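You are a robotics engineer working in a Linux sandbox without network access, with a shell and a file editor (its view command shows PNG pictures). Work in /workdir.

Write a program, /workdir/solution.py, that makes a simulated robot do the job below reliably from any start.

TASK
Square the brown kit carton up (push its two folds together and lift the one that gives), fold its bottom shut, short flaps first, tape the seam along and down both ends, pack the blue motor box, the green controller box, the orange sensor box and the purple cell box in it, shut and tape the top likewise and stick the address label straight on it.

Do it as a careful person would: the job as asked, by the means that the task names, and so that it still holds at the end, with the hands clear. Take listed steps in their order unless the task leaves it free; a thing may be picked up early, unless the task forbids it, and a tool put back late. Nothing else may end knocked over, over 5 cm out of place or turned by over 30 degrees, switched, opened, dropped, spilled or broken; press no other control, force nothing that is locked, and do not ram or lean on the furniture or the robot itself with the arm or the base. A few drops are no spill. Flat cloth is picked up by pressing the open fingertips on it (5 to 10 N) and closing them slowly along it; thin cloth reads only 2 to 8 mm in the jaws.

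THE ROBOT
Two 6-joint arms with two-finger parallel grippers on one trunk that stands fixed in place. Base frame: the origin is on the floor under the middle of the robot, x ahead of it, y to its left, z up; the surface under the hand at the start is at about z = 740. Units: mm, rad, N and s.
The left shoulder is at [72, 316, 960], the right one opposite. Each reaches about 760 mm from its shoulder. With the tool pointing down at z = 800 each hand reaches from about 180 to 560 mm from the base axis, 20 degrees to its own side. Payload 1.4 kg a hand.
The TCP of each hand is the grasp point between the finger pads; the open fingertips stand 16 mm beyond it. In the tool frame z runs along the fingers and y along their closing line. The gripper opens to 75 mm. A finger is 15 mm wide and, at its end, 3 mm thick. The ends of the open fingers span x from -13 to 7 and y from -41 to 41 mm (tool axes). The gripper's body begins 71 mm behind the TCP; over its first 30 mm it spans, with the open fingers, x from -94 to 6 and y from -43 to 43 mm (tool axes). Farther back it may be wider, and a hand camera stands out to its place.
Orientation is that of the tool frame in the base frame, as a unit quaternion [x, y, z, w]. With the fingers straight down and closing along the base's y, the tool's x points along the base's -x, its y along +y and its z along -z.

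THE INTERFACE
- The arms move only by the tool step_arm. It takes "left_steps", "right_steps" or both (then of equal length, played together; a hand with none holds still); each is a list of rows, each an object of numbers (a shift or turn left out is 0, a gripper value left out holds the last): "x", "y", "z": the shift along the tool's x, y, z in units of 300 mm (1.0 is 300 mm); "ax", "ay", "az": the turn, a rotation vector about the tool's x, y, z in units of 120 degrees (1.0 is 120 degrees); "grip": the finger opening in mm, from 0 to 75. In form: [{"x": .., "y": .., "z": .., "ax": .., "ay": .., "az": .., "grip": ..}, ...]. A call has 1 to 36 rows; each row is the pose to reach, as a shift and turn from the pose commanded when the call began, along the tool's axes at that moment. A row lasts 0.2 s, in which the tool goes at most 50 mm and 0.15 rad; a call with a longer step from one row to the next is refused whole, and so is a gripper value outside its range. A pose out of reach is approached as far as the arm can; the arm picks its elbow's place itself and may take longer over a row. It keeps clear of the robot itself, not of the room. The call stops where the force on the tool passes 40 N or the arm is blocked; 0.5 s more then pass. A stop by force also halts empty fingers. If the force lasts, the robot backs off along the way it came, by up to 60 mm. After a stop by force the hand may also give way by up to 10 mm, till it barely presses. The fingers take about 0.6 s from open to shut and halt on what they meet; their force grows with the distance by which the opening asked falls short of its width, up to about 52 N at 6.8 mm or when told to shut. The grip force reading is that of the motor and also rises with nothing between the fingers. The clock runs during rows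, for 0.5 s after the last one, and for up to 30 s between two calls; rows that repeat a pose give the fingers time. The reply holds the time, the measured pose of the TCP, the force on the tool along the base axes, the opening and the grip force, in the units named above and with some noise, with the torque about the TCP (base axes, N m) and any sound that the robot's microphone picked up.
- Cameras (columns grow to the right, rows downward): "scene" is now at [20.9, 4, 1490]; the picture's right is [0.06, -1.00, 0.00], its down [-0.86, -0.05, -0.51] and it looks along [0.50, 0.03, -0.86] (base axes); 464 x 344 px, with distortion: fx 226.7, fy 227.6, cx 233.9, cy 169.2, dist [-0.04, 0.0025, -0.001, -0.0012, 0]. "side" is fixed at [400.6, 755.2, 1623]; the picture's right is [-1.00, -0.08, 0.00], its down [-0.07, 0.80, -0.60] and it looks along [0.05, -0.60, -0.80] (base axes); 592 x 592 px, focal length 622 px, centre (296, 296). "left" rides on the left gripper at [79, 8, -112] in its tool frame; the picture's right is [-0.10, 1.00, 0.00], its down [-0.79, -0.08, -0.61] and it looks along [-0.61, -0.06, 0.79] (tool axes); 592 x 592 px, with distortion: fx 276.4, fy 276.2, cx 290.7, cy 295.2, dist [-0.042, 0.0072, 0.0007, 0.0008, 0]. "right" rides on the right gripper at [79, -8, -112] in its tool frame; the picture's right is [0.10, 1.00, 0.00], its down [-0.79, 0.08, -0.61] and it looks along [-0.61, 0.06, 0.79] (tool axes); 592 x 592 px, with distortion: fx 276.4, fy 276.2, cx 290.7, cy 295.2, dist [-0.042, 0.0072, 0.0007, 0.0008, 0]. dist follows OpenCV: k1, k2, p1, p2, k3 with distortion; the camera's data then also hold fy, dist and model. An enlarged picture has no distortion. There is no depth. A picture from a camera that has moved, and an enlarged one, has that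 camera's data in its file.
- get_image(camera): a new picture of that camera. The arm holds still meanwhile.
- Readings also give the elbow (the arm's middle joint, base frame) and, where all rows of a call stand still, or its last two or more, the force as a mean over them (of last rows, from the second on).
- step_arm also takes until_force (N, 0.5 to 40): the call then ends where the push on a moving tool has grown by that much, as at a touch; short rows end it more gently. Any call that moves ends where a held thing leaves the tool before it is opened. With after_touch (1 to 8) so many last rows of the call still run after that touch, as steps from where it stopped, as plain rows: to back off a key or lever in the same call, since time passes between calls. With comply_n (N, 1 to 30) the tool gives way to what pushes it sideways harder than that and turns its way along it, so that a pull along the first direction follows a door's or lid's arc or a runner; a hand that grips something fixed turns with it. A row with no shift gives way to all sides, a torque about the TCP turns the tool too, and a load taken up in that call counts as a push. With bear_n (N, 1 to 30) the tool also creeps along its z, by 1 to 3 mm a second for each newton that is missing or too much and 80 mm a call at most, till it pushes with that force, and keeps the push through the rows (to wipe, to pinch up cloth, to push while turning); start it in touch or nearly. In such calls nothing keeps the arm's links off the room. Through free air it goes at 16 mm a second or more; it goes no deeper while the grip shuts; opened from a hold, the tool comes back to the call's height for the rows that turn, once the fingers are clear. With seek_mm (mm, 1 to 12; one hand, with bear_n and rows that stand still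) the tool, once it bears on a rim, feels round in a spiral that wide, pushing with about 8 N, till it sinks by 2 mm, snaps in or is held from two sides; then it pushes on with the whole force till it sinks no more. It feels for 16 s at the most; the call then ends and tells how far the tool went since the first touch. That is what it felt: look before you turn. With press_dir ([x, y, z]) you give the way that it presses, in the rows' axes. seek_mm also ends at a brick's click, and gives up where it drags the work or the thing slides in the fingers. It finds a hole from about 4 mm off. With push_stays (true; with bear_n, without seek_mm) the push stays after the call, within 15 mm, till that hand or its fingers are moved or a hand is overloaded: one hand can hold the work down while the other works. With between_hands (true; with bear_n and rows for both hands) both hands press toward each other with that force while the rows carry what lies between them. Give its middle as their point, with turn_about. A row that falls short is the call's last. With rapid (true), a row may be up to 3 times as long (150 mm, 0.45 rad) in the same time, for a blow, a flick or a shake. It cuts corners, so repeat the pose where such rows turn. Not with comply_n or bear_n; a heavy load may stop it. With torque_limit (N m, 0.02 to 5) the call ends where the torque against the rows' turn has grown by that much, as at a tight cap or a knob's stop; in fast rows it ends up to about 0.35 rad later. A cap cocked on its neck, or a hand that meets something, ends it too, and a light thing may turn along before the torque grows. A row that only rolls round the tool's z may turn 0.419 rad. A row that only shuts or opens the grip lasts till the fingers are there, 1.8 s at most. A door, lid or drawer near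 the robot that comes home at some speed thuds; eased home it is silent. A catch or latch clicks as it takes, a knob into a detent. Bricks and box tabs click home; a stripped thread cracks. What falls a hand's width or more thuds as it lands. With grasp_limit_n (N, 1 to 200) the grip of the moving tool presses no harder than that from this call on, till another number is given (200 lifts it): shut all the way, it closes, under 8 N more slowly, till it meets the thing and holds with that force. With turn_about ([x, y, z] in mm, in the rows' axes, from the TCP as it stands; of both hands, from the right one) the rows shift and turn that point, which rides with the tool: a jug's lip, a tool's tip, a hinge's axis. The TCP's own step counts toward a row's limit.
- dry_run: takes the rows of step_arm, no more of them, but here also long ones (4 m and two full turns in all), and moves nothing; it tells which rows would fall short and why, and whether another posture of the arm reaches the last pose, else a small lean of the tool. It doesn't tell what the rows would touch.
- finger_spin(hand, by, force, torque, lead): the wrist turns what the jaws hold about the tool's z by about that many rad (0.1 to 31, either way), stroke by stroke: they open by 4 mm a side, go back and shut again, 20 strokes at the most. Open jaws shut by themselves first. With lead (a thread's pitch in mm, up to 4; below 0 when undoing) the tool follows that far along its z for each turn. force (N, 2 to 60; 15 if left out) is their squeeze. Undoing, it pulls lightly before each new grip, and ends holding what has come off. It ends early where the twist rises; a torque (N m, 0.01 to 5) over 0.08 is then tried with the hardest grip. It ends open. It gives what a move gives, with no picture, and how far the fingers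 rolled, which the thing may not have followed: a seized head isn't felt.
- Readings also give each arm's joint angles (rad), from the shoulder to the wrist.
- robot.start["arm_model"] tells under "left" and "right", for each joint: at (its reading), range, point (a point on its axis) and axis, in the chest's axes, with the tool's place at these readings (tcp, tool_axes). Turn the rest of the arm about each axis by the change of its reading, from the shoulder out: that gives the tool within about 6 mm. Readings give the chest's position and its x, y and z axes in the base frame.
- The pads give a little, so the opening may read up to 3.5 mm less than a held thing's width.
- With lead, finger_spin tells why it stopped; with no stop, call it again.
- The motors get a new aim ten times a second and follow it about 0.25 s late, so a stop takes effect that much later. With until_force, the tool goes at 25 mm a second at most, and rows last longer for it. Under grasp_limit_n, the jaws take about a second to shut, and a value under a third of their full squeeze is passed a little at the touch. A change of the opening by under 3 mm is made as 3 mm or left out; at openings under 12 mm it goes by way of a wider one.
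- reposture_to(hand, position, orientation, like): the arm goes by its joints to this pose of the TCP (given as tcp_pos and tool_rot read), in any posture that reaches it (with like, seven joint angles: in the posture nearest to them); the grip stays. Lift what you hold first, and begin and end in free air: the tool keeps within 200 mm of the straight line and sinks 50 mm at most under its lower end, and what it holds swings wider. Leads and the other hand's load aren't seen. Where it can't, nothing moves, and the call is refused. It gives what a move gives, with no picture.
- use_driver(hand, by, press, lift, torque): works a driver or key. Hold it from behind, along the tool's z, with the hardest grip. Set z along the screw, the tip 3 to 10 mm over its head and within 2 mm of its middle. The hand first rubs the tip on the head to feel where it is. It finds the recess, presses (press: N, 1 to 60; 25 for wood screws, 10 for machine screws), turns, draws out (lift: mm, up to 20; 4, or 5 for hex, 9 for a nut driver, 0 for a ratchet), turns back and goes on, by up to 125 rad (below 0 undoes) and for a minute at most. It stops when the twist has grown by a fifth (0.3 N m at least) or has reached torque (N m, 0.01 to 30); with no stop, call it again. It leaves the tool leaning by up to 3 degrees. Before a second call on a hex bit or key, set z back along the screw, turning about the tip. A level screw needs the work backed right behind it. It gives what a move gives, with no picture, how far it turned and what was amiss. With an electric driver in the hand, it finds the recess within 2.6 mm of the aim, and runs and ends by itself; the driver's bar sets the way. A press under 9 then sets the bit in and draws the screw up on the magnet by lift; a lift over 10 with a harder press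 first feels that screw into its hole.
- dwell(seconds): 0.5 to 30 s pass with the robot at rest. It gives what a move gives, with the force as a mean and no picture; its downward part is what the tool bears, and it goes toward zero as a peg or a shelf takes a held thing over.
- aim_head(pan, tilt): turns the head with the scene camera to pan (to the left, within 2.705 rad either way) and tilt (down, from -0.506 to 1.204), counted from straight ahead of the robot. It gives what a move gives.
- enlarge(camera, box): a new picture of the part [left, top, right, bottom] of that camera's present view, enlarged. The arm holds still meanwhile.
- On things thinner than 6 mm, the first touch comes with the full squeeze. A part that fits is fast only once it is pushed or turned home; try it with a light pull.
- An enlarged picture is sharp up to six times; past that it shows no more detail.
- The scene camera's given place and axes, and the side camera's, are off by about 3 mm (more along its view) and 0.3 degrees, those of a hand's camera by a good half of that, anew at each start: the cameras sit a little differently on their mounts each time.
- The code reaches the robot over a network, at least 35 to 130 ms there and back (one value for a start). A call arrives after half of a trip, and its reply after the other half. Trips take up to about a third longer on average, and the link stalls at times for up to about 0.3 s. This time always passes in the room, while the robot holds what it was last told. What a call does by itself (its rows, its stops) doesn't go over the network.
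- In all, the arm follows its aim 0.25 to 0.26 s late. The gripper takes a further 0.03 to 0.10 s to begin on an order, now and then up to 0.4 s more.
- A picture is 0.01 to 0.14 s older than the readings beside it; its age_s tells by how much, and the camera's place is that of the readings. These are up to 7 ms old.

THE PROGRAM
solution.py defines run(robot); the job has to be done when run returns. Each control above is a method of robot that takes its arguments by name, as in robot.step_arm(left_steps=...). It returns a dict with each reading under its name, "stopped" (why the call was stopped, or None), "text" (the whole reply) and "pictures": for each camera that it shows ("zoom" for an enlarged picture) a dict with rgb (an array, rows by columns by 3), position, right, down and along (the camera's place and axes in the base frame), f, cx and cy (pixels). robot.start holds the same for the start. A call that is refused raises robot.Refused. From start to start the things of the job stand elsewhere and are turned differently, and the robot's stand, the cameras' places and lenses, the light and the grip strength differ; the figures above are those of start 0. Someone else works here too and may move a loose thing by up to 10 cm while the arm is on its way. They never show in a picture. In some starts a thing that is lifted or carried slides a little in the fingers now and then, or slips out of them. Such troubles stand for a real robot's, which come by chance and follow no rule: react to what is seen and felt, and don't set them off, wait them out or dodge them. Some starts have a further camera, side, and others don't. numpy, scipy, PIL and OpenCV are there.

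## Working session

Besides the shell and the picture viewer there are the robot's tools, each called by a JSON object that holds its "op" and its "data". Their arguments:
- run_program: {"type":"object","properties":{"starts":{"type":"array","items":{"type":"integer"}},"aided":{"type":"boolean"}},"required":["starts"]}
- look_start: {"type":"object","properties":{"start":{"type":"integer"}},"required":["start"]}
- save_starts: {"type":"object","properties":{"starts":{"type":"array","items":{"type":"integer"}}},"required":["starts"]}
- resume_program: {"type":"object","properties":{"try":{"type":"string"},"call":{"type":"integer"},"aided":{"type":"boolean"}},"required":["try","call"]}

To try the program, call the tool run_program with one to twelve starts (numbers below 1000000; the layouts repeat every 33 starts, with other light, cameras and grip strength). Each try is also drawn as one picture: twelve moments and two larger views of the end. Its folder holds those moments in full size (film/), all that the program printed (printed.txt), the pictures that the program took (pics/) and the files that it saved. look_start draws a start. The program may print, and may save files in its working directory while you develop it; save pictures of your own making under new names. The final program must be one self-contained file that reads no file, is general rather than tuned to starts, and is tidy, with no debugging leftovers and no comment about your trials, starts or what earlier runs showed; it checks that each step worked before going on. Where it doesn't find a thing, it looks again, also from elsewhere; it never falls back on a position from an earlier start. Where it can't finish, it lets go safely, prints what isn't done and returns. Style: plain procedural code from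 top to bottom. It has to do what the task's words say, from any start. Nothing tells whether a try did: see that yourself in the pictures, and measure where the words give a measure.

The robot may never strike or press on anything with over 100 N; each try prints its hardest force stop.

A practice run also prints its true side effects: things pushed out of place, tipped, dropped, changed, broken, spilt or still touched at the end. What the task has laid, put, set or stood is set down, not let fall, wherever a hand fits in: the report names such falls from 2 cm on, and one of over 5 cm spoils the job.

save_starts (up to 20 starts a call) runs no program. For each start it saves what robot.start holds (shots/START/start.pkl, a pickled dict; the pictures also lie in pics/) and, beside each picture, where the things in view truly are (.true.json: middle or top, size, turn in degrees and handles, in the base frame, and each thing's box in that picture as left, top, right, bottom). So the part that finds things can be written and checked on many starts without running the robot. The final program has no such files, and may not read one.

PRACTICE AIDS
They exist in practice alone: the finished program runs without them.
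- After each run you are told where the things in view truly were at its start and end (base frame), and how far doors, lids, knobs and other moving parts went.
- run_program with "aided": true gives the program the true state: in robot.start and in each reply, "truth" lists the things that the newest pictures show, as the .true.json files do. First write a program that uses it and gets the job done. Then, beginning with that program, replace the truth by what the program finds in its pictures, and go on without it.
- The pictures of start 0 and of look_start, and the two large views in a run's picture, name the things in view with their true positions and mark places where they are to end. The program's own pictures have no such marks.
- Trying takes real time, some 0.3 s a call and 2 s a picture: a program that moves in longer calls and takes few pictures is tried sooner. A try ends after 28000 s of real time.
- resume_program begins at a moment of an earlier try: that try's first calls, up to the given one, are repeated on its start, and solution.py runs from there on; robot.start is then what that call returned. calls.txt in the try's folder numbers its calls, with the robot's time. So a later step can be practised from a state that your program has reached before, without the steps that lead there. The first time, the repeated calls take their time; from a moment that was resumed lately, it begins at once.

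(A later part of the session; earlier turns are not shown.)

```bash
cd /workdir; cat src/base.py src/clear.py
```

```text
import itertools
import math
import numpy as np
import cv2
from scipy.spatial.transform import Rotation

HANDS = ("left", "right")
SIDE = {"left": 1.0, "right": -1.0}
TABLE = 740.0
X, Y, Z = np.eye(3)
S = {}


class Trouble(Exception):
    """A step that cannot be finished."""


# ---------------------------------------------------------------- geometry

def vec(*a):
    return np.array(a, float)


def unit(v):
    v = np.asarray(v, float)
    return v / np.linalg.norm(v)


def spin(w):
    """The rotation by a rotation vector in rad."""
    return cv2.Rodrigues(np.asarray(w, float))[0]


def rot(axis, deg):
    return spin(unit(axis) * math.radians(deg))


def rotvec(R):
    return Rotation.from_matrix(R).as_rotvec()


def pose(p, R=np.eye(3)):
    T = np.eye(4)
    T[:3, :3] = R
    T[:3, 3] = p
    return T


def inv(T):
    return pose(-T[:3, :3].T @ T[:3, 3], T[:3, :3].T)


def at(T, p):
    return np.asarray(p, float) @ T[:3, :3].T + T[:3, 3]


def nudge(x):
    """A small change of pose from three shifts in mm and three turns in degrees."""
    return pose(x[:3], spin(np.radians(x[3:6])))


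def shifted(T, d):
    return pose(T[:3, 3] + np.asarray(d, float), T[:3, :3])


def turned(T, point, axis, deg):
    R = rot(axis, deg)
    return pose(point + R @ (T[:3, 3] - point), R @ T[:3, :3])


def tool_axes(z, x):
    """Tool orientation with the fingers along z and the hand camera toward x."""
    z = unit(z)
    y = unit(np.cross(z, x))
    return np.column_stack([np.cross(y, z), y, z])


def blend(A, B, t):
    w = rotvec(A[:3, :3].T @ B[:3, :3])
    return pose(A[:3, 3] + t * (B[:3, 3] - A[:3, 3]), A[:3, :3] @ spin(w * t))


def gap(A, B):
    return np.linalg.norm(A[:3, 3] - B[:3, 3]), np.linalg.norm(rotvec(A[:3, :3].T @ B[:3, :3]))


# ---------------------------------------------------------------- kinematics

LOW = vec(-2.583, -1.536, 0.035, -1.536, 0.035, -2.059)
HIGH = vec(3.019, 2.059, 3.054, 1.536, 3.107, 2.059)
WRIST = vec(-44.0, 0.0, -166.3)
UPPER, FORE, FORE_BEND, NECK = 264.0, math.hypot(60, 245), math.atan2(60, 245), 74.0
TIP = vec(-3.0, 0.0, 16.0)
STIFF = vec(80, 80, 80, 10, 11, 10)
FLEX = np.radians([0.06, 0.06, 0.06, 0.5, 0.5, 0.5])
WIND_UP, WIND_UP_PER_N, WIND_UP_MOST = 34.0, 5.0, 126.0
STAND = [(pose([-30, 0, 1100]), vec(32, 32, 400), 32), (pose([0, 0, 870]), vec(150, 420, 20))]


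def chain(hand, q):
    """Points and axes of the six joints, and the tool pose, for joint angles q."""
    s = SIDE[hand]
    points = np.array([[60, 0, 919], [80, 0, 960], [80, 0, 1224], [20, 0, 1469], [20, 0, 1543], [20, 0, 1543.0]])
    points[:, 1] = 300 * s
    axes = np.array([-s * Z, Y, Y, Y, -s * X, Y])
    T = pose([64, 133.7 * s, 1543], np.column_stack([X, s * Z, -s * Y]))
    for i in range(5, -1, -1):
        R = spin(axes[i] * q[i])
        points[i + 1:] = (points[i + 1:] - points[i]) @ R.T + points[i]
        axes[i + 1:] = axes[i + 1:] @ R.T
        T = pose(R @ (T[:3, 3] - points[i]) + points[i], R @ T[:3, :3])
    return points, axes, T


def joints_for(hand, T):
    """Joint angles for a tool pose and their least distance from a limit in rad (below 0: out of reach)."""
    s = SIDE[hand]
    w = at(T, WRIST) - vec(60, 300 * s, 960)
    swing = math.atan2(w[1], w[0])
    c, n = math.cos(swing), math.sin(swing)
    R = np.array([[c, n, 0], [-n, c, 0], [0, 0, 1]]) @ T[:3, :3]
    z = R[:, 2]
    q5 = math.acos(max(-1, min(1, -s * z[1])))
    pitch = math.atan2(z[0], z[2])
    if pitch < -1.0:
        pitch += 2 * math.pi
    out = math.hypot(w[0], w[1]) - 20 - NECK * math.sin(pitch)
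    up = w[2] - NECK * math.cos(pitch)
    d = math.hypot(out, up)
    bend = math.acos(max(-1, min(1, (d * d - UPPER ** 2 - FORE ** 2) / (2 * UPPER * FORE))))
    q2 = math.atan2(out, up) - math.atan2(FORE * math.sin(bend), UPPER + FORE * math.cos(bend))
    q3 = bend + FORE_BEND
    ref = vec(math.cos(pitch), 0, -math.sin(pitch))
    q6 = math.atan2(-s * np.cross(ref, R[:, 0]) @ z, ref @ R[:, 0])
    q = vec(-s * swing, q2, q3, pitch - q2 - q3, q5, q6)
    margin = min((q - LOW).min(), (HIGH - q).min(), (UPPER + FORE - d) / 150)
    return q, margin


def weight_torque(hand, q):
    """What the arm's own weight does to each joint, in N m."""
    points, axes, T = chain(hand, q)
    centres = np.vstack([points[1], (points[1:4] + points[2:5]) / 2, points[4], at(T, [-27, 0, -101])])
    weights = vec(0, 13.7, 9.8, 4.4, 3.9, 7.2)
    total = np.cumsum(weights[::-1])[::-1]
    levers = np.cumsum((centres * weights[:, None])[::-1], 0)[::-1] - total[:, None] * points
    return (axes[:, 1] * levers[:, 0] - axes[:, 0] * levers[:, 1]) / 1000


def true_pose(hand, q, error=None):
    """Where the tool truly is at motor angles q; error holds the joints' zero errors and the arm's base error."""
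    error = S["error"][hand] if error is None else error
    base = pose([60, 300 * SIDE[hand], 920])
    T = chain(hand, q + np.radians(error[:6]) + FLEX * weight_torque(hand, q))[2]
    return base @ nudge(error[6:12]) @ inv(base) @ T


def motor_joints(hand, T):
    """Motor angles that put the tool truly at T, and their least distance from a limit."""
    error = S["error"][hand]
    base = pose([60, 300 * SIDE[hand], 920])
    q, margin = joints_for(hand, base @ inv(nudge(error[6:12])) @ inv(base) @ T)
    q = q - np.radians(error[:6]) - FLEX * weight_torque(hand, q)
    straight = 1 - math.cos(max(0.0, q[2] - FORE_BEND) / 2)
    return q, min(margin, (q - LOW).min(), (HIGH - q).min(), straight * 3.4)


def reach_margin(hand, poses):
    return min(motor_joints(hand, T)[1] for T in poses)


def tip_pose(point, R, tip=TIP):
    return pose(np.asarray(point, float) - R @ tip, R)


def give(hand, q, push, point):
    """How far each joint has to be wound up for the tool to exert push (N) at one of its points."""
    points, axes, T = chain(hand, q)
    return (axes * np.cross(at(T, point) - points, np.asarray(push, float))).sum(1) / 1000 * (1 / STIFF + FLEX)


def pressing(hand, T, push, point=TIP):
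    """The pose to command so that the soft arm rests at T while it exerts push (N) at a point of the tool,
    or as much of it as the arm allows without taking itself for blocked."""
    q = motor_joints(hand, T)[0]
    wound = give(hand, q, push, point)
    aim = true_pose(hand, q + wound)
    far = np.linalg.norm(aim[:3, 3] - T[:3, 3]) + 1e-6
    share = min(WIND_UP_MOST / far, WIND_UP / max(WIND_UP, far - WIND_UP_PER_N * np.linalg.norm(push)))
    return aim if share >= 1 else true_pose(hand, q + wound * share)


def command_for(hand, T):
    """The pose to send for the tool to come to T, making up for the weight of what the hand holds."""
    q, margin = motor_joints(hand, T)
    if margin < -0.08:
        raise Trouble(f"the {hand} hand can't reach {T[:3, 3].round()}")
    if margin < 0: print('beyond reach',hand,T[:3,3],np.degrees(q))
    if hand in S["load"]:
        weight, point = S["load"][hand]
        q = q + give(hand, q, weight * Z, point)
    return chain(hand, np.clip(q, np.maximum(LOW + 0.005, (-9, -9, FORE_BEND + 0.15, -9, -9, -9)), HIGH - 0.005))[2]


# ---------------------------------------------------------------- moving

def begin(robot):
    S["robot"] = robot
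    S["reply"] = robot.start
    S["error"] = {h: np.zeros(12) for h in HANDS}
    S["load"], S["held"], S["taken at"], S["places"], S["flaps"] = {}, {}, {}, {}, {}
    S["heard"], S["stopped"] = "", set()
    S["things"] = {"table": [(pose([600, 0, TABLE - 50]), vec(450, 900, 50))], "stand": STAND}
    S["sent"] = {h: read_pose(h) for h in HANDS}
    S["aim"] = {h: where(h) for h in HANDS}


def read_pose(hand):
    r = S["reply"]
    return pose(r[hand + "_tcp_pos"], Rotation.from_quat(r[hand + "_tool_rot"]).as_matrix())


def under_load(hand, q):
    """Motor angles q with the give of the links under what the hand is pressing on."""
    return q - FLEX * STIFF * (joints_for(hand, S["sent"][hand])[0] - q)


def where(hand):
    return true_pose(hand, under_load(hand, joints_for(hand, read_pose(hand))[0]))


def force(hand):
    return np.array(S["reply"][hand + "_wrist_force"], float)


def width(hand):
    return S["reply"][hand + "_width"]


def call(name, **args):
    r = getattr(S["robot"], name)(**args)
    if "left_tcp_pos" in r:
        S["reply"] = r
    S["heard"] += "".join(line for line in r["text"].split("\n") if line.startswith("heard"))
    return r


def row_for(start, T, grip):
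    D = inv(start) @ T
    row = dict(zip(("x", "y", "z"), map(float, D[:3, 3] / 300)))
    row.update(zip(("ax", "ay", "az"), map(float, rotvec(D[:3, :3]) / math.radians(120))))
    if grip is not None:
        row["grip"] = float(grip)
    return row


def move(paths, speed=200.0, turn=0.68, grips=None, hold=0, **options):
    """Takes the hands through their lists of poses together; tells why it stopped early, or None."""
    paths = {h: ([p] if isinstance(p, np.ndarray) and p.ndim == 2 else list(p)) for h, p in paths.items()}
    grips = grips or {}
    for h in grips:
        paths.setdefault(h, [S["aim"][h]])
    last = {h: S["aim"][h] for h in paths}
    aims = []
    for k in range(max(len(p) for p in paths.values())):
        goal = {h: p[min(k, len(p) - 1)] for h, p in paths.items()}
        gaps = [gap(last[h], goal[h]) for h in paths]
        n = max(1, math.ceil(max(max(d / speed, a / turn) for d, a in gaps) / 0.2 - 1e-6))
        aims += [{h: blend(last[h], goal[h], (i + 1) / n) for h in paths} for i in range(n)]
        last = goal
    aims += [last] * hold
    rapid = speed > 225 or turn > 0.7
    if rapid:
        options["rapid"] = True
    rows, row_aims, last = [], [], S["sent"]
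    for aim in aims:
        row = {h: command_for(h, T) for h, T in aim.items()}
        n = 1 + int(max(max(d / 48, a / 0.145) for d, a in (gap(last[h], row[h]) for h in row)) / (3 if rapid else 1))
        rows += [{h: blend(last[h], row[h], (i + 1) / n) for h in row} for i in range(n)]
        row_aims += [aim] * n
        last = row
    first = 0
    while first < len(rows):
        end = first + 1
        while end < min(len(rows), first + 36) and all(gap(S["sent"][h], T)[1] < 2.0 for h, T in rows[end].items()):
            end += 1
        steps = {h + "_steps": [row_for(S["sent"][h], row[h], grips.get(h)) for row in rows[first:end]] for h in paths}
        reply = call("step_arm", **steps, **options)
        if reply["stopped"] or "as far as the arm can" in reply["text"]:
            S["stopped"] = set(HANDS)
            for h in paths:
                S["sent"][h] = read_pose(h)
                S["aim"][h] = where(h)
            return reply["stopped"] or "out of reach"
        S["sent"].update(rows[end - 1])
        S["aim"].update(row_aims[end - 1])
        first = end
    return None


def start_afresh(hand):
    """After a stop the commanded pose is known only roughly; an absolute move on the spot makes it known again."""
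    r, T = S["reply"], read_pose(hand)
    try:
        call("reposture_to", hand=hand, position=r[hand + "_tcp_pos"], orientation=r[hand + "_tool_rot"], like=r[hand + "_joint angles"])
    except S["robot"].Refused:
        return
    S["sent"][hand] = T
    S["aim"][hand] = where(hand)
    S["stopped"].discard(hand)


def settle(goals, within=1.5, tries=2):
    """Makes up for the joints' friction till the fingertips are at their goals."""
    for _ in range(tries):
        off = {h: at(T, TIP) - at(where(h), TIP) for h, T in goals.items()}
        paths = {h: shifted(S["aim"][h], d * min(1.0, 8 / np.linalg.norm(d))) for h, d in off.items() if np.linalg.norm(d) > within}
        if not paths:
            return
        move(paths)


# ---------------------------------------------------------------- keeping clear

def hand_balls(opening):
    """Balls (x, y, z, radius in the tool frame) that mark out a hand."""
    balls = []
    for z, back, thick in ((16, -10, 3), (0, -22, 6), (-17, -40, 12), (-32, -60, 20), (-43, -96, 27), (-66, -96, 27)):
        balls += [(x, s * (opening / 2 + thick), z, 0) for s in (-1, 1) for x in np.linspace(back, 6, 1 + math.ceil((6 - back) / 26))]
    balls += [(x, y, -74, 10) for x in (-85, -57, -30, -3) for y in (-34, 0, 34)]
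    balls += [(-44, 0, z, 31) for z in (-105, -135, -165, -185)]
    return np.array(balls + [(10, 0, -118, 8), (40, 0, -118, 8), (79, 0, -117, 23)], float)


def arm_balls(hand, T, opening):
    """Balls in the base frame that mark out an arm with its tool at T."""
    points, axes, _ = chain(hand, joints_for(hand, T)[0])
    links = [np.column_stack([np.linspace(points[i], points[i + 1], n), np.full(n, r)]) for i, n, r in ((1, 7, 45), (2, 7, 42), (3, 3, 36))]
    wrist_motor = [*(points[4] + 58 * SIDE[hand] * axes[4]), 31]
    own = np.vstack([hand_balls(opening), S["held"].get(hand, np.zeros((0, 4)))])
    return np.vstack([np.column_stack([at(T, own[:, :3]), own[:, 3]]), *links, wrist_motor])


def distance(balls, blocks):
    """The least distance from balls to blocks (pose, half size, and the radius of their upright edges)."""
    least = 1000.0
    for T, half, *radius in blocks:
        r = radius[0] if radius else 0.0
        d = np.abs((balls[:, :3] - T[:3, 3]) @ T[:3, :3]) - half + (r, r, 0)
        d = np.column_stack([np.linalg.norm(np.maximum(d[:, :2], 0), axis=1) + np.minimum(d[:, :2].max(1), 0) - r, d[:, 2]])
        least = min(least, (np.linalg.norm(np.maximum(d, 0), axis=1) + np.minimum(d.max(1), 0) - balls[:, 3]).min())
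    return least


def between(a, b):
    return (np.linalg.norm(a[:, None, :3] - b[None, :, :3], axis=2) - a[:, 3:] - b[:, 3]).min()


def blocks_but(names):
    return [block for name, blocks in S["things"].items() if name not in names for block in blocks]


def holding(hand, T, balls, weight=0.0, centre=(0, 0, 0)):
    """Notes that a hand carries a thing, which lies at T in the tool's frame."""
    S["held"][hand] = np.column_stack([at(T, balls[:, :3]), balls[:, 3]])
    S["load"][hand] = weight, at(T, centre)
    S["taken at"][hand] = where(hand)


def room(hand, poses, opening=None, but=()):
    """How near an arm comes to the things on the table, but for some, at these poses."""
    opening = width(hand) if opening is None else opening
    return distance(np.vstack([arm_balls(hand, T, opening) for T in poses]), blocks_but(but))


def route(hand, B, opening):
    """Poses on a way by the joints to B, with the arm raised as far as the things in between need."""
    a, b = motor_joints(hand, S["aim"][hand])[0], motor_joints(hand, B)[0]
    enough = min(25, room(hand, [S["aim"][hand]], opening), room(hand, [B], opening)) - 3
    best = -1000, [B]
    for lifts in sorted(itertools.product((0, 0.15, 0.3, 0.5), repeat=2), key=sum):
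        raised = [np.clip(q + lift * vec(0, -0.7, -0.6, 0.5, 0, 0), np.minimum(q, LOW + 0.15), np.maximum(q, HIGH - 0.15))
                  for q, lift in zip((a, b), lifts)]
        stops = [a, *raised, b]
        path = [true_pose(hand, p + (q - p) * t) for p, q in zip(stops, stops[1:])
                for t in np.linspace(0, 1, 1 + math.ceil(np.abs(q - p).max() / 0.11))[1:]][:-1] + [B]
        if reach_margin(hand, path) >= 0:
            best = max(best, (room(hand, path, opening), path), key=lambda c: c[0])
            if best[0] >= enough:
                break
    if best[0] < enough: print('tight route',hand,best[0],enough)
    return best[1]


def travel(goals, grips=None, **options):
    """A quick move through free air; where the arms would meet on the way, one goes after the other."""
    for h in S["stopped"] & set(goals):
        start_afresh(h)
    opening = {h: max(width(h), (grips or {}).get(h, 0)) for h in HANDS}
    paths = {h: route(h, T, opening[h]) for h, T in goals.items()}
    plans = [[paths]]
    if len(paths) == 2:
        plans += [[{h: paths[h]} for h in order] for order in (HANDS, HANDS[::-1])]

    def apart(plan):
        now, least = dict(S["aim"]), 30.0
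        for part in plan:
            for k in range(max(map(len, part.values()))):
                now.update({h: p[min(k, len(p) - 1)] for h, p in part.items()})
                least = min(least, between(*(arm_balls(h, now[h], opening[h]) for h in HANDS)))
        return least

    for part in max(plans, key=apart):
        stop = move(part, speed=380, turn=1.2, grips=grips, **options)
        if stop:
            return stop
```

```bash
cd /workdir; cat src/square.py src/carton.py
```

```text
# ---------------------------------------------------------------- sliding the carton with the fingertips

EDGE = vec(6, 0, 16)
OTHER = {"left": "right", "right": "left"}


def leaning(u, inward, ahead=0.0):
    """Fingers down, leaning along u and closing along it, with the camera toward the robot."""
    return rot(u, ahead) @ tool_axes(math.tan(math.radians(inward)) * u - Z, np.cross(u, Z))


def from_side(hand, u, lean, ahead):
    """Fingers pointing down, inward from the hand's own side and a little ahead, with the camera outward."""
    inward = SIDE[hand] * u
    return rot(u, ahead) @ tool_axes(math.sin(math.radians(lean)) * inward - math.cos(math.radians(lean)) * Z, -inward)


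def foot_of(x):
    """The spot under the middle of the lying carton's lowest wall, and the way along that wall."""
    u = heading(x[2])[0]
    return vec(x[0], x[1], TABLE) - SHORT / 2 * math.cos(math.radians(x[3])) * u, u


def tip_on_carton(hand, stance, x, ahead, lean, across):
    """A fingertip's pose on top of the flat carton, or else on a wall at the hand's own side, and the way that it presses."""
    o, u = foot_of(x)
    s, w = SIDE[hand], np.cross(Z, u)
    if stance == "lying" and x[3] < 45:
        return tip_pose(o + (10 + across) * w + (20 - 90 * s) * u + (10 - 2 * s) * Z, leaning(u, s * (10 + lean), ahead)), -Z
    if stance == "lying":
        return tip_pose(o - s * (HALF[0] + 2) * u + 16 * Z, leaning(u, s * (35 + lean / 2), ahead)), s * u
    spot = vec(x[0], x[1], TABLE + (95 if stance == "bottom up" else 80)) + s * (HALF[1] + 2) * w
    return tip_pose(spot, from_side(hand, heading(0.4 * x[2] - 90 + 12 * s)[0], 48 + lean / 2, ahead)), -s * w


def slide_with_tips(goal):
    """Slides and turns the carton on the table with a fingertip of each hand on it."""
    stance, x = S["carton"]

    def on(hand, how, t, gap=0.0, up=0.0, push=0.0, pull=0.0):
        (T, into), (after, _) = (tip_on_carton(hand, stance, x + k * (goal - x), *how) for k in (t, t + 0.1))
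        way = after[:3, 3] - T[:3, 3]
        return pressing(hand, shifted(T, up * Z - gap * into), push * into + pull * way / (np.linalg.norm(way) + 1))

    def ease(hand, how):
        keys = [on(hand, how, t, *off) for t in (0, 1) for off in ((15, 0), (22, 50))] + [on(hand, how, 0.5)]
        return ease_of({hand: keys}, 0, ("carton", "table"), {hand: [on(hand, how, t, 0, 0, 6, 3) for t in (0, 1)]})

    holds = [(ahead, lean, across) for lean in (0, 15, 28) for ahead in (0, 15, 30, -12) for across in (-40, 0, 32)]
    chosen = {h: easiest(holds, lambda how: ease(h, how), 8) for h in HANDS}
    print('tips',stance,x,goal,chosen)
    if min(score for score, _ in chosen.values()) < -20:
        raise Trouble("the carton is out of the hands' reach")

    def both(*step):
        return {h: on(h, chosen[h][1], *step) for h in HANDS}

    travel(both(0, 22, 50), grips={h: 0 for h in HANDS})
    if not carton_stayed(12):
        return
    pull = 3 if x[3] < 45 else 1.5 if ("front", TOP) in S["flaps"] else 0.5
    together([both(0, 15), both(0, -2), both(0, 0, 0, 6)] + [both(t, 0, 0, 6, pull) for t in (0.05, 0.25, 0.5, 0.75, 1)], speed=100); show('slid'); film('slid')
    now = {h: where(h) for h in HANDS}
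    move({h: [T, shifted(T, both(1, 15)[h][:3, 3] - both(1)[h][:3, 3])] for h, T in now.items()}, speed=120)
    back_off()
    carton_is(stance, goal)
    find_carton()


def slide_till(ease, places):
    """Slides the carton with the fingertips to the first of some places where a step is easy, if it isn't where it stands."""
    stance, x = S["carton"]
    carton_is(stance, x - vec(0, 0, 180 * round((x[2] - places[0][2]) / 180), 0))

    def easy(x):
        return min(carton_room(stance, x), ease(x))

    if easy(S["carton"][1]) > 8:
        return
    best, goal = easiest([vec(*place, x[3]) for place in places], easy, 16)
    print('slide till',x,goal,best)
    for _ in range(4):
        if easy(S["carton"][1]) > min(5, best - 6):
            return
        slide_with_tips(vec(*goal[:3], S["carton"][1][3]))
    if easy(S["carton"][1]) < -30:
        raise Trouble("I can't slide the carton to where I can work on it")


# ---------------------------------------------------------------- squaring the carton up

def fold_poses(x, hand, height=8.0):
    """For the hand that swings a short wall up: the other hand's pose as a stop at the foot, its own at an angle of the wall, and the way to its side."""
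    o, u = foot_of(x)
    out, ahead = -SIDE[hand] * u, np.clip((x[0] - 445) / 2.5, 0, 25)

    def arc(angle, hinge=o + (LONG / 2 + 2) * out + height * Z):
        swung = math.cos(math.radians(angle)) * out + math.sin(math.radians(angle)) * Z
        return tip_pose(hinge + SHORT * swung - min(5, angle / 2.4) * Z, leaning(u, 35 * SIDE[hand], ahead))

    return tip_pose(o - 118 * out, leaning(u, -35 * SIDE[hand], ahead)), arc, out


def swinging(x):
    """The hand that has to swing the walls toward the square, and the angle at which its wall stands."""
    return ("left", 180 - x[3]) if x[3] > 90 else ("right", x[3] * (x[3] > 8))


def squaring_ease(x):
    hand, start = swinging(x)
    stop, arc, out = fold_poses(x, hand)
    first = shifted(arc(start), 8 * out)
    keys = {OTHER[hand]: [shifted(stop, 90 * Z), stop, shifted(stop, 120 * Z - 100 * out)], hand: [shifted(first, 60 * Z), first, arc(98), arc(140)]}
    pressed = {OTHER[hand]: [pressing(OTHER[hand], stop, 16 * out - 23 * Z)],
               hand: [pressing(hand, arc(start), -np.interp(start, (5, 25), (32, 11)) * out), pressing(hand, arc(140), -2 * out - 12 * Z)]}
    return ease_of(keys, 0, ("carton", "table"), pressed)


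def swing_walls(over, height):
    """Pushes the two folds together, lifts the one that gives and takes it over past the square, so that the carton stays up.
    Tells whether the finger stayed on the fold."""
    x = S["carton"][1]
    hand, start = swinging(x)
    other = OTHER[hand]
    stop, arc, out = fold_poses(x, hand, 2 if start else height)
    first = shifted(arc(start), (14 if start else 6) * out)
    travel({other: shifted(stop, 90 * Z), hand: shifted(first, 60 * Z)}, grips={h: 0 for h in HANDS})
    if not carton_stayed(4):
        return False
    move({other: [shifted(stop, 15 * Z), shifted(stop, -5 * Z)], hand: [shifted(first, 15 * Z), first]}, speed=90)
    settle({hand: first}, 0.8)
    lag = (S["aim"][hand][:3, 3] - first[:3, 3]) * Z
    stop = tip_pose(at(where(other), TIP), stop[:3, :3])
    move({other: pressing(other, stop, -20 * Z), hand: pressing(hand, shifted(arc(start), lag - 8 * out), (-1 if start else -3) * out)}, speed=70)
    hinge = at(where(hand), TIP) - at(arc(start, 0 * Z), TIP)
    show('touch'); print('start',start,'hinge',(hinge-foot_of(x)[0])@out,hinge[2],'stop',(at(stop,TIP)-foot_of(x)[0])@out,at(stop,TIP)[2])

    def both(angle, push):
        T = arc(angle, hinge)
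        return {other: pressing(other, stop, push / 2 * out - (12 + push / 3) * Z), hand: pressing(hand, T, push * unit(at(stop, TIP) - at(T, TIP)))}

    for steps in (((0, 30), (4.5, 32)), ((8, 28), (13, 18), (25, 11)), ((45, 7), (70, 6), (92, 5))):
        steps = [step for step in steps if step[0] >= start]
        stopped = steps and together([both(*step) for step in steps], speed=90)
        show(f'arc{steps[-1:]}',[hand])
        if stopped or (steps and not start and steps[-1][1] > 10 and (at(where(hand), TIP) - at(S["aim"][hand], TIP)) @ out < steps[-1][1]):
            back_off()
            find_carton()
            return False
    hinge = at(where(hand), TIP) - at(arc(91, 0 * Z), TIP)
    move({other: pressing(other, stop, 3 * out - 10 * Z), hand: [pressing(hand, arc(98, hinge), -a * out - b * Z) for a, b in ((4.5, 4), (3, 14))]}, speed=70)
    stop = where(other)
    move({other: [stop, shifted(stop, 30 * Z - 20 * out), shifted(stop, 120 * Z - 100 * out)]}, speed=150)
    move({hand: [pressing(hand, arc(angle, hinge), -2 * out - 12 * Z) for angle in (110, 121, over)]}, speed=70); show('over',[hand]); film('over')
    call("dwell", seconds=6)
    move({hand: [arc(over, hinge)] + [shifted(arc(angle, hinge), 6 * Z) for angle in (120, 105, 90)]}, speed=80)
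    back_off([hand])
    carton_is("lying", [*foot_of(x)[0][:2], x[2], 90])
    find_carton()
    return True


def square_up():
    over = 133.0
    for height in (8, 8, 5, 8, 11, 5, 8, 11):
        x = S["carton"][1]
        middle = foot_of(x * (0, 0, 0, 1) + (0, 0, -90, 0))[0][1]
        places = [(a, b - middle, yaw) for a in (445, 425, 465, 405, 485) for b in range(-40, 121, 10) for yaw in (-90, -80, -100, -70)]
        slide_till(squaring_ease, sorted(places, key=lambda p: abs(p[0] - 445) + abs(p[1] + middle - 10) + 3 * abs(p[2] + 90)))
        hand = swinging(S["carton"][1])[0]
        whole = swing_walls(over, height)
        angle = S["carton"][1][3]
        if abs(angle - 90) < 4.5:
            return
        if whole and abs(angle - 90) < 25:
            over = np.clip(over + SIDE[hand] * (angle - 90), 122, 146)
    if abs(angle - 90) > 10:
        raise Trouble("the carton doesn't stay square")


# ---------------------------------------------------------------- finding the squared carton

STANCES = {"lying": rot(X, 0), "bottom up": rot(X, -90), "bottom away": rot(X, 180), "upright": rot(X, 90), "on end": rot(Y, -90) @ rot(X, -90)}
SHORT_FLAPS, LONG_FLAPS = ("left", "right"), ("front", "back")
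BOTTOM, TOP = -1, 1
HALF = vec(LONG / 2 + CARD, SHORT / 2 + CARD)


def carton_pose(stance, x):
    """The pose of the carton's middle from its x, y, turn and the angle between its walls."""
    lying = CARD + SHORT / 2 * math.sin(math.radians(x[3]))
    height = {"bottom up": HIGH_WALL / 2 + 77, "upright": (HIGH_WALL + CARD) / 2, "on end": HALF[0]}.get(stance, lying)
    return pose([x[0], x[1], TABLE + height], rot(Z, x[2]) @ STANCES[stance])


def mouth(stance, x):
    """The middle of the carton's upper opening, the way along its seam (to the right or ahead) and the way across it."""
    return carton_pose(stance, x)[:3, 3] + HIGH_WALL / 2 * Z, *heading(x[2])


def heading(yaw):
    u = rot(Z, yaw) @ X
    return u, np.cross(Z, u)


def tube(stance, x, flaps=None):
    a = math.radians(x[3])
    foot = pose([-SHORT / 2 * math.cos(a), 0, -CARD - SHORT / 2 * math.sin(a)])
    return panels(carton_pose(stance, x) @ foot, x[3], S["flaps"] if flaps is None else flaps)


def carton_is(stance, x):
    S["carton"] = stance, np.array(x, float)
    S["things"]["carton"] = list(tube(stance, x).values())


def carton_room(stance, x, flaps=None):
    """How near the carton would be to the other things, and to slipping off the table."""
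    spots = np.array([[a, b, 0] for a in np.linspace(-1, 1, 5) for b in (-1, 1)])
    points = np.vstack([at(T, spots * half) for T, half in tube(stance, x, flaps).values()])
    free = distance(np.pad(points, ((0, 0), (0, 1))), blocks_but(("table", "carton")))
    return min(free, x[0] - S["edge"] - 45 - 45 * abs(math.sin(math.radians(x[2]))))


def silhouette(pic, blocks, scale):
    mask = np.zeros([n // scale for n in pic["rgb"].shape[:2]], np.uint8)
    for px in project(pic, pic["C"], np.array([at(T, CORNERS * half) for T, half in blocks]).reshape(-1, 8, 3)):
        cv2.fillConvexPoly(mask, cv2.convexHull(np.int32(((px + 0.5) / scale - 0.5) * 8)), 1, shift=3)
    return mask > 0


def climb(score, x, steps, rounds=4):
    """Climbs to the best score near x with ever finer steps."""
    x, best = np.array(x, float), score(x)
    for size in 0.5 ** np.arange(rounds):
        for _ in range(12):
            before = best
            for d in np.diag(steps)[np.flatnonzero(steps)] * size:
                for trial in (x + d, x - d):
                    value = score(trial)
                    if value > best:
                        x, best = trial, value
                        break
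            if best == before:
                break
    return x, best


def match_carton(pic, stance, flaps, x, widely):
    """The carton's numbers that fit a picture's brown best, and the share of its outline that is seen there."""
    h, w = pic["rgb"].shape[:2]
    floor = pose([S["edge"] - 145, 0, TABLE]), vec(150, 700, 0)
    wood = silhouette(pic, [floor] + [(T, half + (15, 15, 0)) for T, half in S["things"]["board"] + S["things"]["easel"]], 1)
    brown = np.clip((brownness(pic) - 0.05) / 0.015, -1, np.where(wood, 0.15, 1)) * ~pic["hidden"]
    brown = cv2.resize(brown, (w // 2, h // 2), interpolation=cv2.INTER_AREA)

    def blocks(x):
        return list(tube(stance, x, flaps).values())

    def score(x):
        return brown[silhouette(pic, blocks(x), 2)].sum() if 1 < x[3] < 136 else -1e9

    starts = [np.array(x, float)]
    if widely:
        starts += [x + vec(a, b, c, 0) for a in (-70, 70) for b in (-70, 70) for c in (-40, 0, 40)]
    x = max((climb(score, s, (16, 16, 8, 0 if flaps else 12), 3) for s in starts), key=lambda c: c[1])[0]
    x, [(good, count)] = fit([pic], lambda x: ([pic["C"]], blocks(x)), x, (10, 10, 5, 1 if flaps else 8), (8, 5, 3, 3), near=2.3)
    return x, good / max(1, count)


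def carton_picture(span):
    pic = picture("scene", vec(*S["carton"][1][:2], TABLE + 110) + CORNERS * (span - 40, span, 110))
    note("carton", (pic, *S["carton"], dict(S["flaps"])))
    return pic


def find_carton(stances=(), folds=()):
    """Looks for the carton with the hands out of the way; it may also have one of some other stances, or its flaps folded otherwise."""
    travel(PARK)
    stance, x = S["carton"]
    shapes = [(stance, S["flaps"])] + [(other, S["flaps"]) for other in stances] + [(stance, {**S["flaps"], **fold}) for fold in folds]
    for tilt, span in ((None, 230), (0.95, 400), (1.15, 400)):
        if tilt:
            call("aim_head", pan=0.0, tilt=tilt)
            picture("scene")
        pic = carton_picture(span)
        found = [(*match_carton(pic, *shapes[0], x, span > 230), *shapes[0])]
        if found[0][1] < 0.75:
            found += [(*match_carton(pic, *shape, x, True), *shape) for shape in shapes]
        seen, share, standing, flaps = max(found, key=lambda f: f[1] - 0.002 * abs(f[0][2] - x[2]))
        report(standing, seen, share)
        if share > 0.6:
            S["flaps"] = flaps
            return carton_is(standing, seen)
    raise Trouble("I can't find the carton")


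def folded(walls, end, angle):
    return {(wall, end): angle for wall in walls}


def carton_stayed(within=6.0):
    """Looks past the hands whether the carton is still where it was; if not, finds it anew."""
    stance, x = S["carton"]
    pic = carton_picture(230)
    seen, [(good, count)] = fit([pic], lambda x: ([pic["C"]], list(tube(stance, x).values())), x, (6, 6, 3, 0.5), (10, 6, 3, 3), near=2.3)
    print(f"[{DEV['n']}] stayed {seen-x} {good}/{count}")
    if good >= 0.6 * count and np.abs((seen - x) * (1, 1, 2, 0)).max() < within:
        return True
    find_carton()
    return False


def easiest(choices, ease, enough=10.0):
    """The first of some choices that is easy enough, or else the easiest."""
    best = -math.inf, None
    for choice in choices:
        best = max(best, (ease(choice), choice), key=lambda b: b[0])
        if best[0] >= enough:
            break
    return best


def ease_of(keys, opening, but=("carton",), pressed=None):
    """How much room the hands' poses leave, in mm, to the other things and, also as commanded when pressing, to the ends of their reach."""
    reach = 120 * min(reach_margin(h, poses + (pressed or {}).get(h, [])) for h, poses in keys.items())
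    if reach < 3:
        return reach - 50
    return min(reach, *(room(h, poses, opening, but) for h, poses in keys.items()))


def by_hand(steps):
    return {h: [step[h] for step in steps] for h in steps[0]}


def together(steps, **options):
    return move(by_hand(steps), **options)


def back_off(hands=HANDS):
    """Takes the hands off whatever they press on, back along the fingers and up."""
    now = {h: where(h) for h in hands}
    move(now, speed=120)
    for h, T in now.items():
        away = [shifted(T, d) for d in (45 * Z - 35 * T[:3, 2], 25 * Z - 25 * T[:3, 2], 30 * Z, -30 * T[:3, 2], 0 * Z)]
        now[h] = easiest(away, lambda T: reach_margin(h, [T]), 0.02)[1]
    move(now, speed=120)
```

```bash
cd /workdir; cat src/flaps.py src/tape.py
```

```text
# ---------------------------------------------------------------- folding flaps

def on_flap(hinge, inward, angle, R, radius=None):
    """A fingertip on the outside of a flap that is folded in by an angle: the tool's pose, and the ways into and along the flap."""
    a = math.radians(angle)
    along, into = math.cos(a) * Z + math.sin(a) * inward, math.cos(a) * inward - math.sin(a) * Z
    radius = radius or np.interp(angle, (-45, 0, 35, 60, 90), (75, 57, 62, 60, 54))
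    return tip_pose(hinge + radius * along - np.interp(angle, (110, 165), (4, 11)) * into, R), np.array([into, along])


def on_short_flaps(o, u, w, angle):
    return {h: on_flap(o - SIDE[h] * (LONG + CARD) / 2 * u - CARD * Z + 12 * w, SIDE[h] * u, angle,
                       from_side(h, u, np.interp(angle, (110, 165), (30, 11)), 12)) for h in HANDS}


def on_long_flaps(o, u, w, angle):
    R = {"left": rot(Z, 25) @ from_side("left", -w, 55, 0), "right": from_side("right", -w, 50, 0)}
    return {h: on_flap(o - 10 * u + SIDE[h] * (SHORT + CARD) / 2 * w, -SIDE[h] * w, angle, R[h]) for h in HANDS}


def pushing(step, push=0.0, up=0.0):
    return {h: pressing(h, shifted(T, up * Z), push * ways[0]) for h, (T, ways) in step.items()}


def shortfall(hand, T, tip, ways):
    """How far a point of the tool lags behind its place along some ways, in mm and as the pushes in N that would make up for it."""
    lag = ways @ (at(T, tip) - at(where(hand), tip))
    softness = np.array([ways @ (at(pressing(hand, T, way, tip), tip) - at(T, tip)) for way in ways])
    return lag, np.linalg.solve(softness.T, lag)


def fold(step, angles, push):
    """Both hands fold their flaps in, equally hard and as hard as the creases turn out to need; gives that push, or None if they stick."""
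    slip = dict.fromkeys(HANDS, 0.5)
    for angle in angles:
        share = min(1.0, angle / 15)
        for _ in range(4):
            if move({h: pressing(h, T, vec(share * push, share * slip[h]) @ ways) for h, (T, ways) in step(angle).items()}, speed=110):
                return None
            lags = {h: shortfall(h, T, TIP, ways) for h, (T, ways) in step(angle).items()}
            if DEV.get('film')==2: snap('s','side',vec(420,0,900),420)
            tell('%d %.1f '%(angle,push)+str({h[0]:(lags[h][0].round().tolist(),round(float(slip[h]),1)) for h in HANDS}))
            if share < 1:
                break
            if push == 13 and sum(lag[0] for lag, _ in lags.values()) > 22:
                return None
            push = float(np.clip(push + 0.4 * sum(need[0] for _, need in lags.values()), 3, 13))
            slip = {h: np.clip(slip[h] + 0.6 * lags[h][1][1], -2, 3) for h in HANDS}
            if max(lag.max() for lag, _ in lags.values()) < (8 if angle < 80 else 12):
                break
    return push


def short_flaps_ease(stance, x):
    steps = [(on_short_flaps(*mouth(stance, x), angle), *how) for angle, *how in ((-35, 0, 50), (-35, 0, 0), (20, 7, 0), (86, 7, 0), (150, 6, 0), (60, 0, 70))]
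    return ease_of(by_hand([pushing(step, 0, up) for step, _, up in steps]), 40, pressed=by_hand([pushing(*step) for step in steps]))


def fold_short_flaps(end, seconds):
    """Folds both short flaps well past level and holds them there, so that they spring back to level. Tells whether they went in."""
    stance = S["carton"][0]
    bring_carton(lambda x: short_flaps_ease(stance, x), (410, 390, 430, 370, 450), (-90, -80, -100, -110))
    frame = mouth(*S["carton"])

    def step(angle):
        return on_short_flaps(*frame, angle)

    travel(pushing(step(-35), 0, 50), grips={h: 40 for h in HANDS})
    if not carton_stayed():
        return False
    together([pushing(step(-35)), pushing(step(-12))], speed=100)
    push = fold(step, (6, 20, 35, 50), 5.5)
    if push:
        move({}, grips={h: 0 for h in HANDS})
        push = fold(step, (68, 86, 105, 125), push)
    if push:
        together([pushing(step(angle), push) for angle in (138, 150)], speed=110); film('deep')
        call("dwell", seconds=seconds)
        together([pushing(step(138)), pushing(step(120)), pushing(step(95)), pushing(step(60), 0, 20), pushing(step(60), 0, 70)], speed=120)
        S["flaps"].update(folded(SHORT_FLAPS, end, 92))
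    else:
        back_off()
    find_carton(folds=[] if push else [folded(SHORT_FLAPS, end, 45)]); film('short')
    return bool(push)


def finger_across(o, u, w, beyond, push, up=0.0, along=-45.0):
    """The left fingers lying nearly flat over the left long flap, their tips so far beyond the seam."""
    T = tip_pose(o + along * u - beyond * w + (2 + up) * Z, rot(Z, 25) @ from_side("left", -w, 70, 0), EDGE)
    return pressing("left", T, -push * Z, EDGE)


def long_flaps_ease(stance, x):
    frame = mouth(stance, x)
    steps = [(on_long_flaps(*frame, angle), *how) for angle, *how in ((-28, 0, 40), (-28, 0, 0), (18, 10, 0), (90, 10, 0))]
    keys, pressed = by_hand([pushing(step, 0, up) for step, _, up in steps]), by_hand([pushing(*step) for step in steps])
    keys["left"].append(finger_across(*frame, -48, 0, 0, 10))
    pressed["left"] += [finger_across(*frame, 20, 24), finger_across(*frame, -48, 24, 0, 10)]
    return ease_of(keys, 70, pressed=pressed)


def fold_long_flaps(end):
    """Folds both long flaps down; the left fingers end across the seam and hold them there. Tells whether that worked."""
    o, u, w = mouth(*S["carton"])

    def step(angle):
        return on_long_flaps(o, u, w, angle)

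    together([pushing(step(-28)), pushing(step(-10))], speed=100)
    push = fold(step, (6, 18, 30), 7.8)
    if push:
        S["flaps"].update(folded(LONG_FLAPS, end, 45))
        push = fold(step, (43, 58, 74, 90), push)
    aside = on_flap(o + 40 * u - (SHORT + CARD) / 2 * w, w, 90, step(90)["right"][0][:3, :3], 50)[0]
    held = (push and not move({"left": finger_across(o, u, w, -28, push + 4), "right": pressing("right", aside, -(push + 2) * Z)}, speed=80)
            and not move({"left": [finger_across(o, u, w, -14, push - 1, 9), finger_across(o, u, w, 20, 4, 16), finger_across(o, u, w, 20, 2 * push + 4)]}, speed=80))
    tip = at(where("left"), EDGE) - o; show('both'); print('tip',tip@u,tip@w,tip[2])
    if not held or tip @ w > -7 or tip[2] > 12:
        back_off()
        find_carton(folds=[folded(LONG_FLAPS, end, angle) for angle in (0, 20, 45)])
        return False
    T = where("right")
    move({"right": [T, shifted(T, 25 * Z - 25 * w), shifted(T, 70 * Z - 110 * w)]}, speed=150)
    S["flaps"].update(folded(WALLS, end, 90))
    carton_is(*S["carton"])
    return True


# ---------------------------------------------------------------- the tape gun

GUN_HOLD = pose([-196, 33.5, -4], tool_axes(vec(0.2, 0, -0.98), X))
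GUN_BALLS = np.array([[0, 0, z, 14] for z in (-13, 13)] + [[x, 33.5, 0, 18] for x in (-235, -260, -285)] + [[-32, 14, 0, 28]]
                     + [[-107 + 28 * math.cos(a), 58.5 + 28 * math.sin(a), z, 27] for a in range(6) for z in (-5, 5)], float)
ROLLER, HANDLE = 12.0, 22.0


def gun_ease(ways, hold, but="easel"):
    """How much room the gun, and the hand that holds it so, have at some poses."""
    balls = np.vstack([np.column_stack([at(G, GUN_BALLS[:, :3]), GUN_BALLS[:, 3]]) for G in ways])
    but = ("gun", "table", but)
    return min(distance(balls, blocks_but(but)), ease_of({"right": [G @ hold for G in ways]}, 40, but))


def carry_hold(ways):
    """A hold from above, the other way round than for taping, that the arm can keep through these poses of the gun."""
    holds = [pose([back, 33.5, -4], rot(Y, -lean) @ tool_axes(-Z, -X)) for back, lean in ((-202, 20), (-199, 30), (-208, 10))]
    return easiest(holds, lambda hold: gun_ease(ways, hold), 8)


def gun_way(A, B):
    """Poses of the gun on a low way from one place to another, round the feeder."""
    A, B = (G @ pose(ROLL) for G in (A, B))
    ways = []
    for t, turn, ahead in itertools.product((0.5, 0.2, 0.8), (0.5, 0.2, 0.8), (0, -30, -60)):
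        middle = pose(blend(A, B, t)[:3, 3] + ahead * X, blend(A, B, turn)[:3, :3])
        ways.append([shifted(blend(P, Q, k), 24 * Z) @ pose(-ROLL) for P, Q in ((A, middle), (middle, B)) for k in (0, 0.33, 0.67, 1)])
    return easiest(ways, lambda way: carry_hold(way)[0], 8)


def gun_rest():
    """A place for the gun well out of the carton's way, and turned so that the hand can take it the way it tapes."""
    y, z = S["places"]["label"][1, 3], S["places"]["gun"][2, 3]
    places = [pose([S["edge"] + ahead, y + aside, z], rot(Z, yaw)) @ pose(-ROLL)
              for aside in range(-40, 201, 30) for ahead in (60, 45, 80, 110) for yaw in (72, 60, 84, 48)]

    def ease(G):
        return min(gun_ease([G, shifted(G, 60 * Z)], GUN_HOLD), carry_hold([G])[0])

    roomy = list(itertools.islice((G for G in places if ease(G) > 10), 10)) or [easiest(places, ease)[1]]
    return easiest(roomy, lambda G: gun_way(S["places"]["gun"], G)[0], 6)[1]


def take_gun(hold):
    """Grips the gun's handle; gives the tool's pose in the gun's frame, or None if the gun has been moved or was missed."""
    travel({"right": shifted(S["places"]["gun"] @ hold, 60 * Z)}, grips={"right": 50}, hold=1)
    if look_closely("right", "gun") > 18:
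        return None
    T = S["places"]["gun"] @ hold
    move({"right": [shifted(T, 35 * Z), T]}, speed=100)
    settle({"right": T}); show('at gun',['right'])
    if where("right")[2, 3] < T[2, 3] + 8:
        move({}, grips={"right": 0}, grasp_limit_n=200); show('gripped',['right'])
    if not has_gun():
        move({}, grips={"right": 50})
        move({"right": shifted(T, 60 * Z)})
        return None
    S.setdefault("home", S["places"]["gun"])
    hold = inv(S["places"]["gun"]) @ where("right")
    hold[1, 3] = GUN_HOLD[1, 3]
    del S["things"]["gun"]
    holding("right", inv(hold), GUN_BALLS, 4.4, (-112, 42, -3))
    return hold


def has_gun():
    return abs(width("right") - HANDLE) < 4


def lay_gun(G, hold):
    """Lowers the gun onto the table and lets go of it."""
    if has_gun():
        move({"right": shifted(G @ hold, 1 * Z)}, speed=70)
        settle({"right": G @ hold}, 2.5, 1); show('laid',['right'])
    S["load"], S["held"] = {}, {}
    move({}, grips={"right": 50})
    move({"right": shifted(G @ hold, 60 * Z)})
    it_is("gun", G)


def bring_gun(place):
    """Carries the gun, just clear of the top, to the place that a function gives."""
    for _ in range(6):
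        goal = place()
        score, way = gun_way(S["places"]["gun"], goal); print('gun to',table_numbers(goal),score)
        hold = take_gun(carry_hold(way)[1])
        if hold is None:
            continue
        move({"right": [G @ hold for G in way]}, speed=130)
        lay_gun(goal, hold)
        if look_closely("right", "gun") < 18:
            return
    raise Trouble("I can't move the tape gun")


def gun_home():
    """Where the gun was taken from, or as near to that as other things now allow."""
    shifts = sorted(itertools.product(range(-24, 25, 12), repeat=2), key=np.linalg.norm)
    return easiest([shifted(S["home"], (a, b, 0)) for a, b in shifts], lambda G: carry_hold([G])[0], 8)[1]


def gun_in_hand(hold):
    """The gun's pose in the tool's frame as the hand's camera shows it, or None; it can slide only between the jaws' faces."""
    pic, jaws = picture("right"), where("right") @ pose(0 * Z, rot(X, 90))
    gun, red = inv(jaws) @ where("right") @ inv(hold), hued(pic, 1, 10, 0.1)
    red -= 0.3 * (1 - np.abs(red)) * np.clip(colours(pic)[2] / 60 - 1, 0, 1)
    T, core = match(pic, [jaws], [(at(gun, CORNERS * (64.5, 10, 15.5) + (-234.5, 33.5, 0)), red), (at(gun, disc(ROLL, 36.5, [27.5])), red)])
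    print('in hand', table_numbers(inv(jaws) @ T), share_of(red, core))
    return inv(where("right")) @ T @ gun if share_of(red, core) > 0.3 else None


def hold_now(hold, first):
    """The hold on the gun, allowing for how far it has slid since it was first seen in the hand."""
    now = gun_in_hand(hold)
    if first is None or now is None or gap(first, now)[0] < 4:
        return hold
    return hold @ first @ inv(now)


# ---------------------------------------------------------------- taping

END = HALF[0] + ROLLER
LEGS = {"bottom up": -58.0, "upright": -49.0}


def gun_on(o, u, w, along, up, lean):
    """The gun's pose with its roller so far toward the robot from the seam's middle and so high, and its handle leaning back."""
    x = -(rot(w, -lean) @ Z)
    return pose(o - along * u + (2 + up) * Z, np.column_stack([x, np.cross(-w, x), -w]))


def sealing_ease(stance, x):
    (o, u, w), down = mouth(stance, x), LEGS[stance]
    stops = ((-END - 28, -45, 3, 0), (-END, down, 3, 6), (-END, 20, 7, 0), (END + 14, 14, 47, 0), (END, down, 47, -6), (END + 40, -30, 38, 0))
    ways = [gun_on(o, u, w, *stop[:3]) for stop in stops]
    pressed = [pressing("right", G @ GUN_HOLD, -stop[3] * u + 4 * Z, inv(GUN_HOLD)[:3, 3]) for G, stop in zip(ways, stops)]
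    return min(long_flaps_ease(stance, x), gun_ease(ways, GUN_HOLD, "carton"), 120 * reach_margin("right", pressed))


def tape_seam(hold, first):
    """Rolls tape up the far end, along the seam and down the near end, and cuts it, while the left fingers hold the carton down.
    Gives the hold on the gun, and whether the tape was heard to unroll at the far end."""
    (o, u, w), down = mouth(*S["carton"]), LEGS[S["carton"][0]]
    axes, trim, finger = np.column_stack([-u, -w, Z]), np.zeros(3), where("left")

    def roll(stops, free=(), within=6.0, speed=70):
        """Goes by stops (along, up, lean, push along, push up), and makes up for what the roller lags on the free axes."""
        for _ in range(3):
            tools = [gun_on(o, u, w, *s[:3]) @ hold for s in stops]
            if move({"right": [pressing("right", T, axes @ (trim + (s[3], 0, s[4])), inv(hold)[:3, 3]) for T, s in zip(tools, stops)],
                     "left": [pressing("left", finger, 0.5 * s[3] * u - 24 * Z, EDGE) for s in stops]}, speed=speed, turn=0.5):
                raise Trouble("the tape gun was held up")
            if not has_gun():
                raise Trouble("the tape gun has slipped out of the hand")
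            stops = stops[-1:]
            G=where('right')@inv(hold); print(f"[{DEV['n']}] {np.array(stops[0])} at {(G[:3,3]-o-2*Z)@axes} lean {math.degrees(math.atan2(G[:3,0]@u,-G[2,0])):.0f} roll {math.degrees(math.asin(G[2,2])):.0f} trim {trim} F {force('right')@axes} L {(at(where('left'),EDGE)-o-2*Z)@axes} apart {between(*(arm_balls(h,where(h),width(h)) for h in HANDS)):.0f}",[l for l in S['reply']['text'].split('\n') if 'hear' in l])
            if not free:
                break
            lag, need = shortfall("right", tools[-1], inv(hold)[:3, 3], axes[:, free].T)
            trim[list(free)] = np.clip(trim[list(free)] + 0.7 * need, -2.5, 2.5)
            if np.abs(lag).max() < within:
                break

    travel({"right": shifted(gun_on(o, u, w, -END - 30, -20, 3) @ hold, -60 * w)}, hold=2)
    hold = hold_now(hold, first)
    for press in (6, 8, 8):
        S["heard"] = ""
        roll([(-END - 28, -45, 3, 0, 0), (-END - 14, down, 3, 0, 0)], (1, 2), speed=120)
        roll([(-END, down, 3, 0, 0), (-END, down, 3, press, 0)])
        roll([(-END, -18, 3, press, 0.8)], (1, 2), 10)
        caught = "rip" in S["heard"]
        if caught:
            break
    roll([(-END, -8, 4, 2, 0.8), (-END + 3, 20, 7, 0.8, 0.8), (-END + 26, 20, 10, 0.8, 0)], (0, 1, 2), 9)
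    trim[2] = 0
    roll([(-END + 26, ROLLER, 10, 0.8, -8)], (0, 1), 10)
    roll([(-30, ROLLER, 10, 0.8, -8)], (0, 1), 10); film('mid',o,400)
    finger = finger_across(o, u, w, -48, 0, along=10)
    move({"left": [where("left"), shifted(where("left"), 18 * Z), shifted(finger, 18 * Z), finger]}, speed=120)
    finger = where("left")
    roll([(-30, ROLLER, 10, 0.8, -8)])
    roll([(50, ROLLER, 15, 0.8, -8), (END - 32, ROLLER, 30, 0.8, -7)], (0, 1), 10)
    roll([(END - 24, ROLLER, 35, 0.5, -2), (END - 14, ROLLER + 6, 40, 0.5, 0), (END + 14, ROLLER + 2, 47, 0.5, 0), (END + 14, -22, 47, 0, -0.5)], (0, 1, 2), 8)
    trim[0] = 0
    roll([(END, -22, 47, 0, 0), (END, -22, 47, -6, 0)])
    roll([(END, down, 47, -6, -0.8)], (1, 2), 10); film('down',o-END*u,400)
    S["heard"] = ""
    for lean in (41, 37, 33, 28):
        roll([(END, down, lean, -5, 0)])
        if "snap" in S["heard"]:
            break
    trim[:] = 0
    roll([(END + 4, down, 38, 0, 0), (END + 40, -30, 38, 0, 0), (END + 40, 45, 28, 0, 0)], speed=120); film('off',o,400)
    return hold, caught


def lift_gun():
    """Takes the gun up for taping; gives the hold on it and how it was first seen in the hand."""
    for _ in range(6):
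        if gun_ease([S["places"]["gun"], shifted(S["places"]["gun"], 60 * Z)], GUN_HOLD) < -5:
            bring_gun(gun_rest)
        hold = take_gun(GUN_HOLD)
        if hold is None:
            continue
        first = gun_in_hand(hold)
        move({"right": shifted(S["places"]["gun"] @ hold, 70 * Z)}, speed=100)
        if has_gun():
            return hold, first
        lay_gun(S["places"]["gun"], hold)
        look_closely("right", "gun")
    raise Trouble("I can't take the tape gun")


def seal(end):
    """Folds the long flaps and tapes them down. Tells whether they stay down with the tape over both ends."""
    stance = S["carton"][0]
    for _ in range(4):
        bring_carton(lambda x: sealing_ease(stance, x), (430, 415, 445, 400, 460), (-22, -28, -15))
        travel(pushing(on_long_flaps(*mouth(*S["carton"]), -28), 0, 40), grips={"left": 0, "right": 70})
        if carton_stayed():
            break
    if not fold_long_flaps(end):
        return False
    mark('long%d' % end)
    hold, caught = tape_seam(*lift_gun())
    rest = S["places"]["gun"]
    back_off(["left"])
    travel({"left": PARK["left"], "right": shifted(rest @ hold, 70 * Z)})
    lay_gun(rest, hold)
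    find_carton(folds=[folded(LONG_FLAPS, end, 45)])
    return caught and S["flaps"]["front", end] == 90


def shut(end):
    """Folds an end shut, short flaps first, and tapes it. Short flaps that stand in the long ones' way are folded again for longer."""
    for seconds in (10, 16, 24, 30, 30):
        if S["flaps"].get(("front", end), 0) < 30:
            if not fold_short_flaps(end, seconds):
                continue
            mark('short%d' % end)
        if seal(end):
            return
    raise Trouble("the flaps don't stay shut")
```

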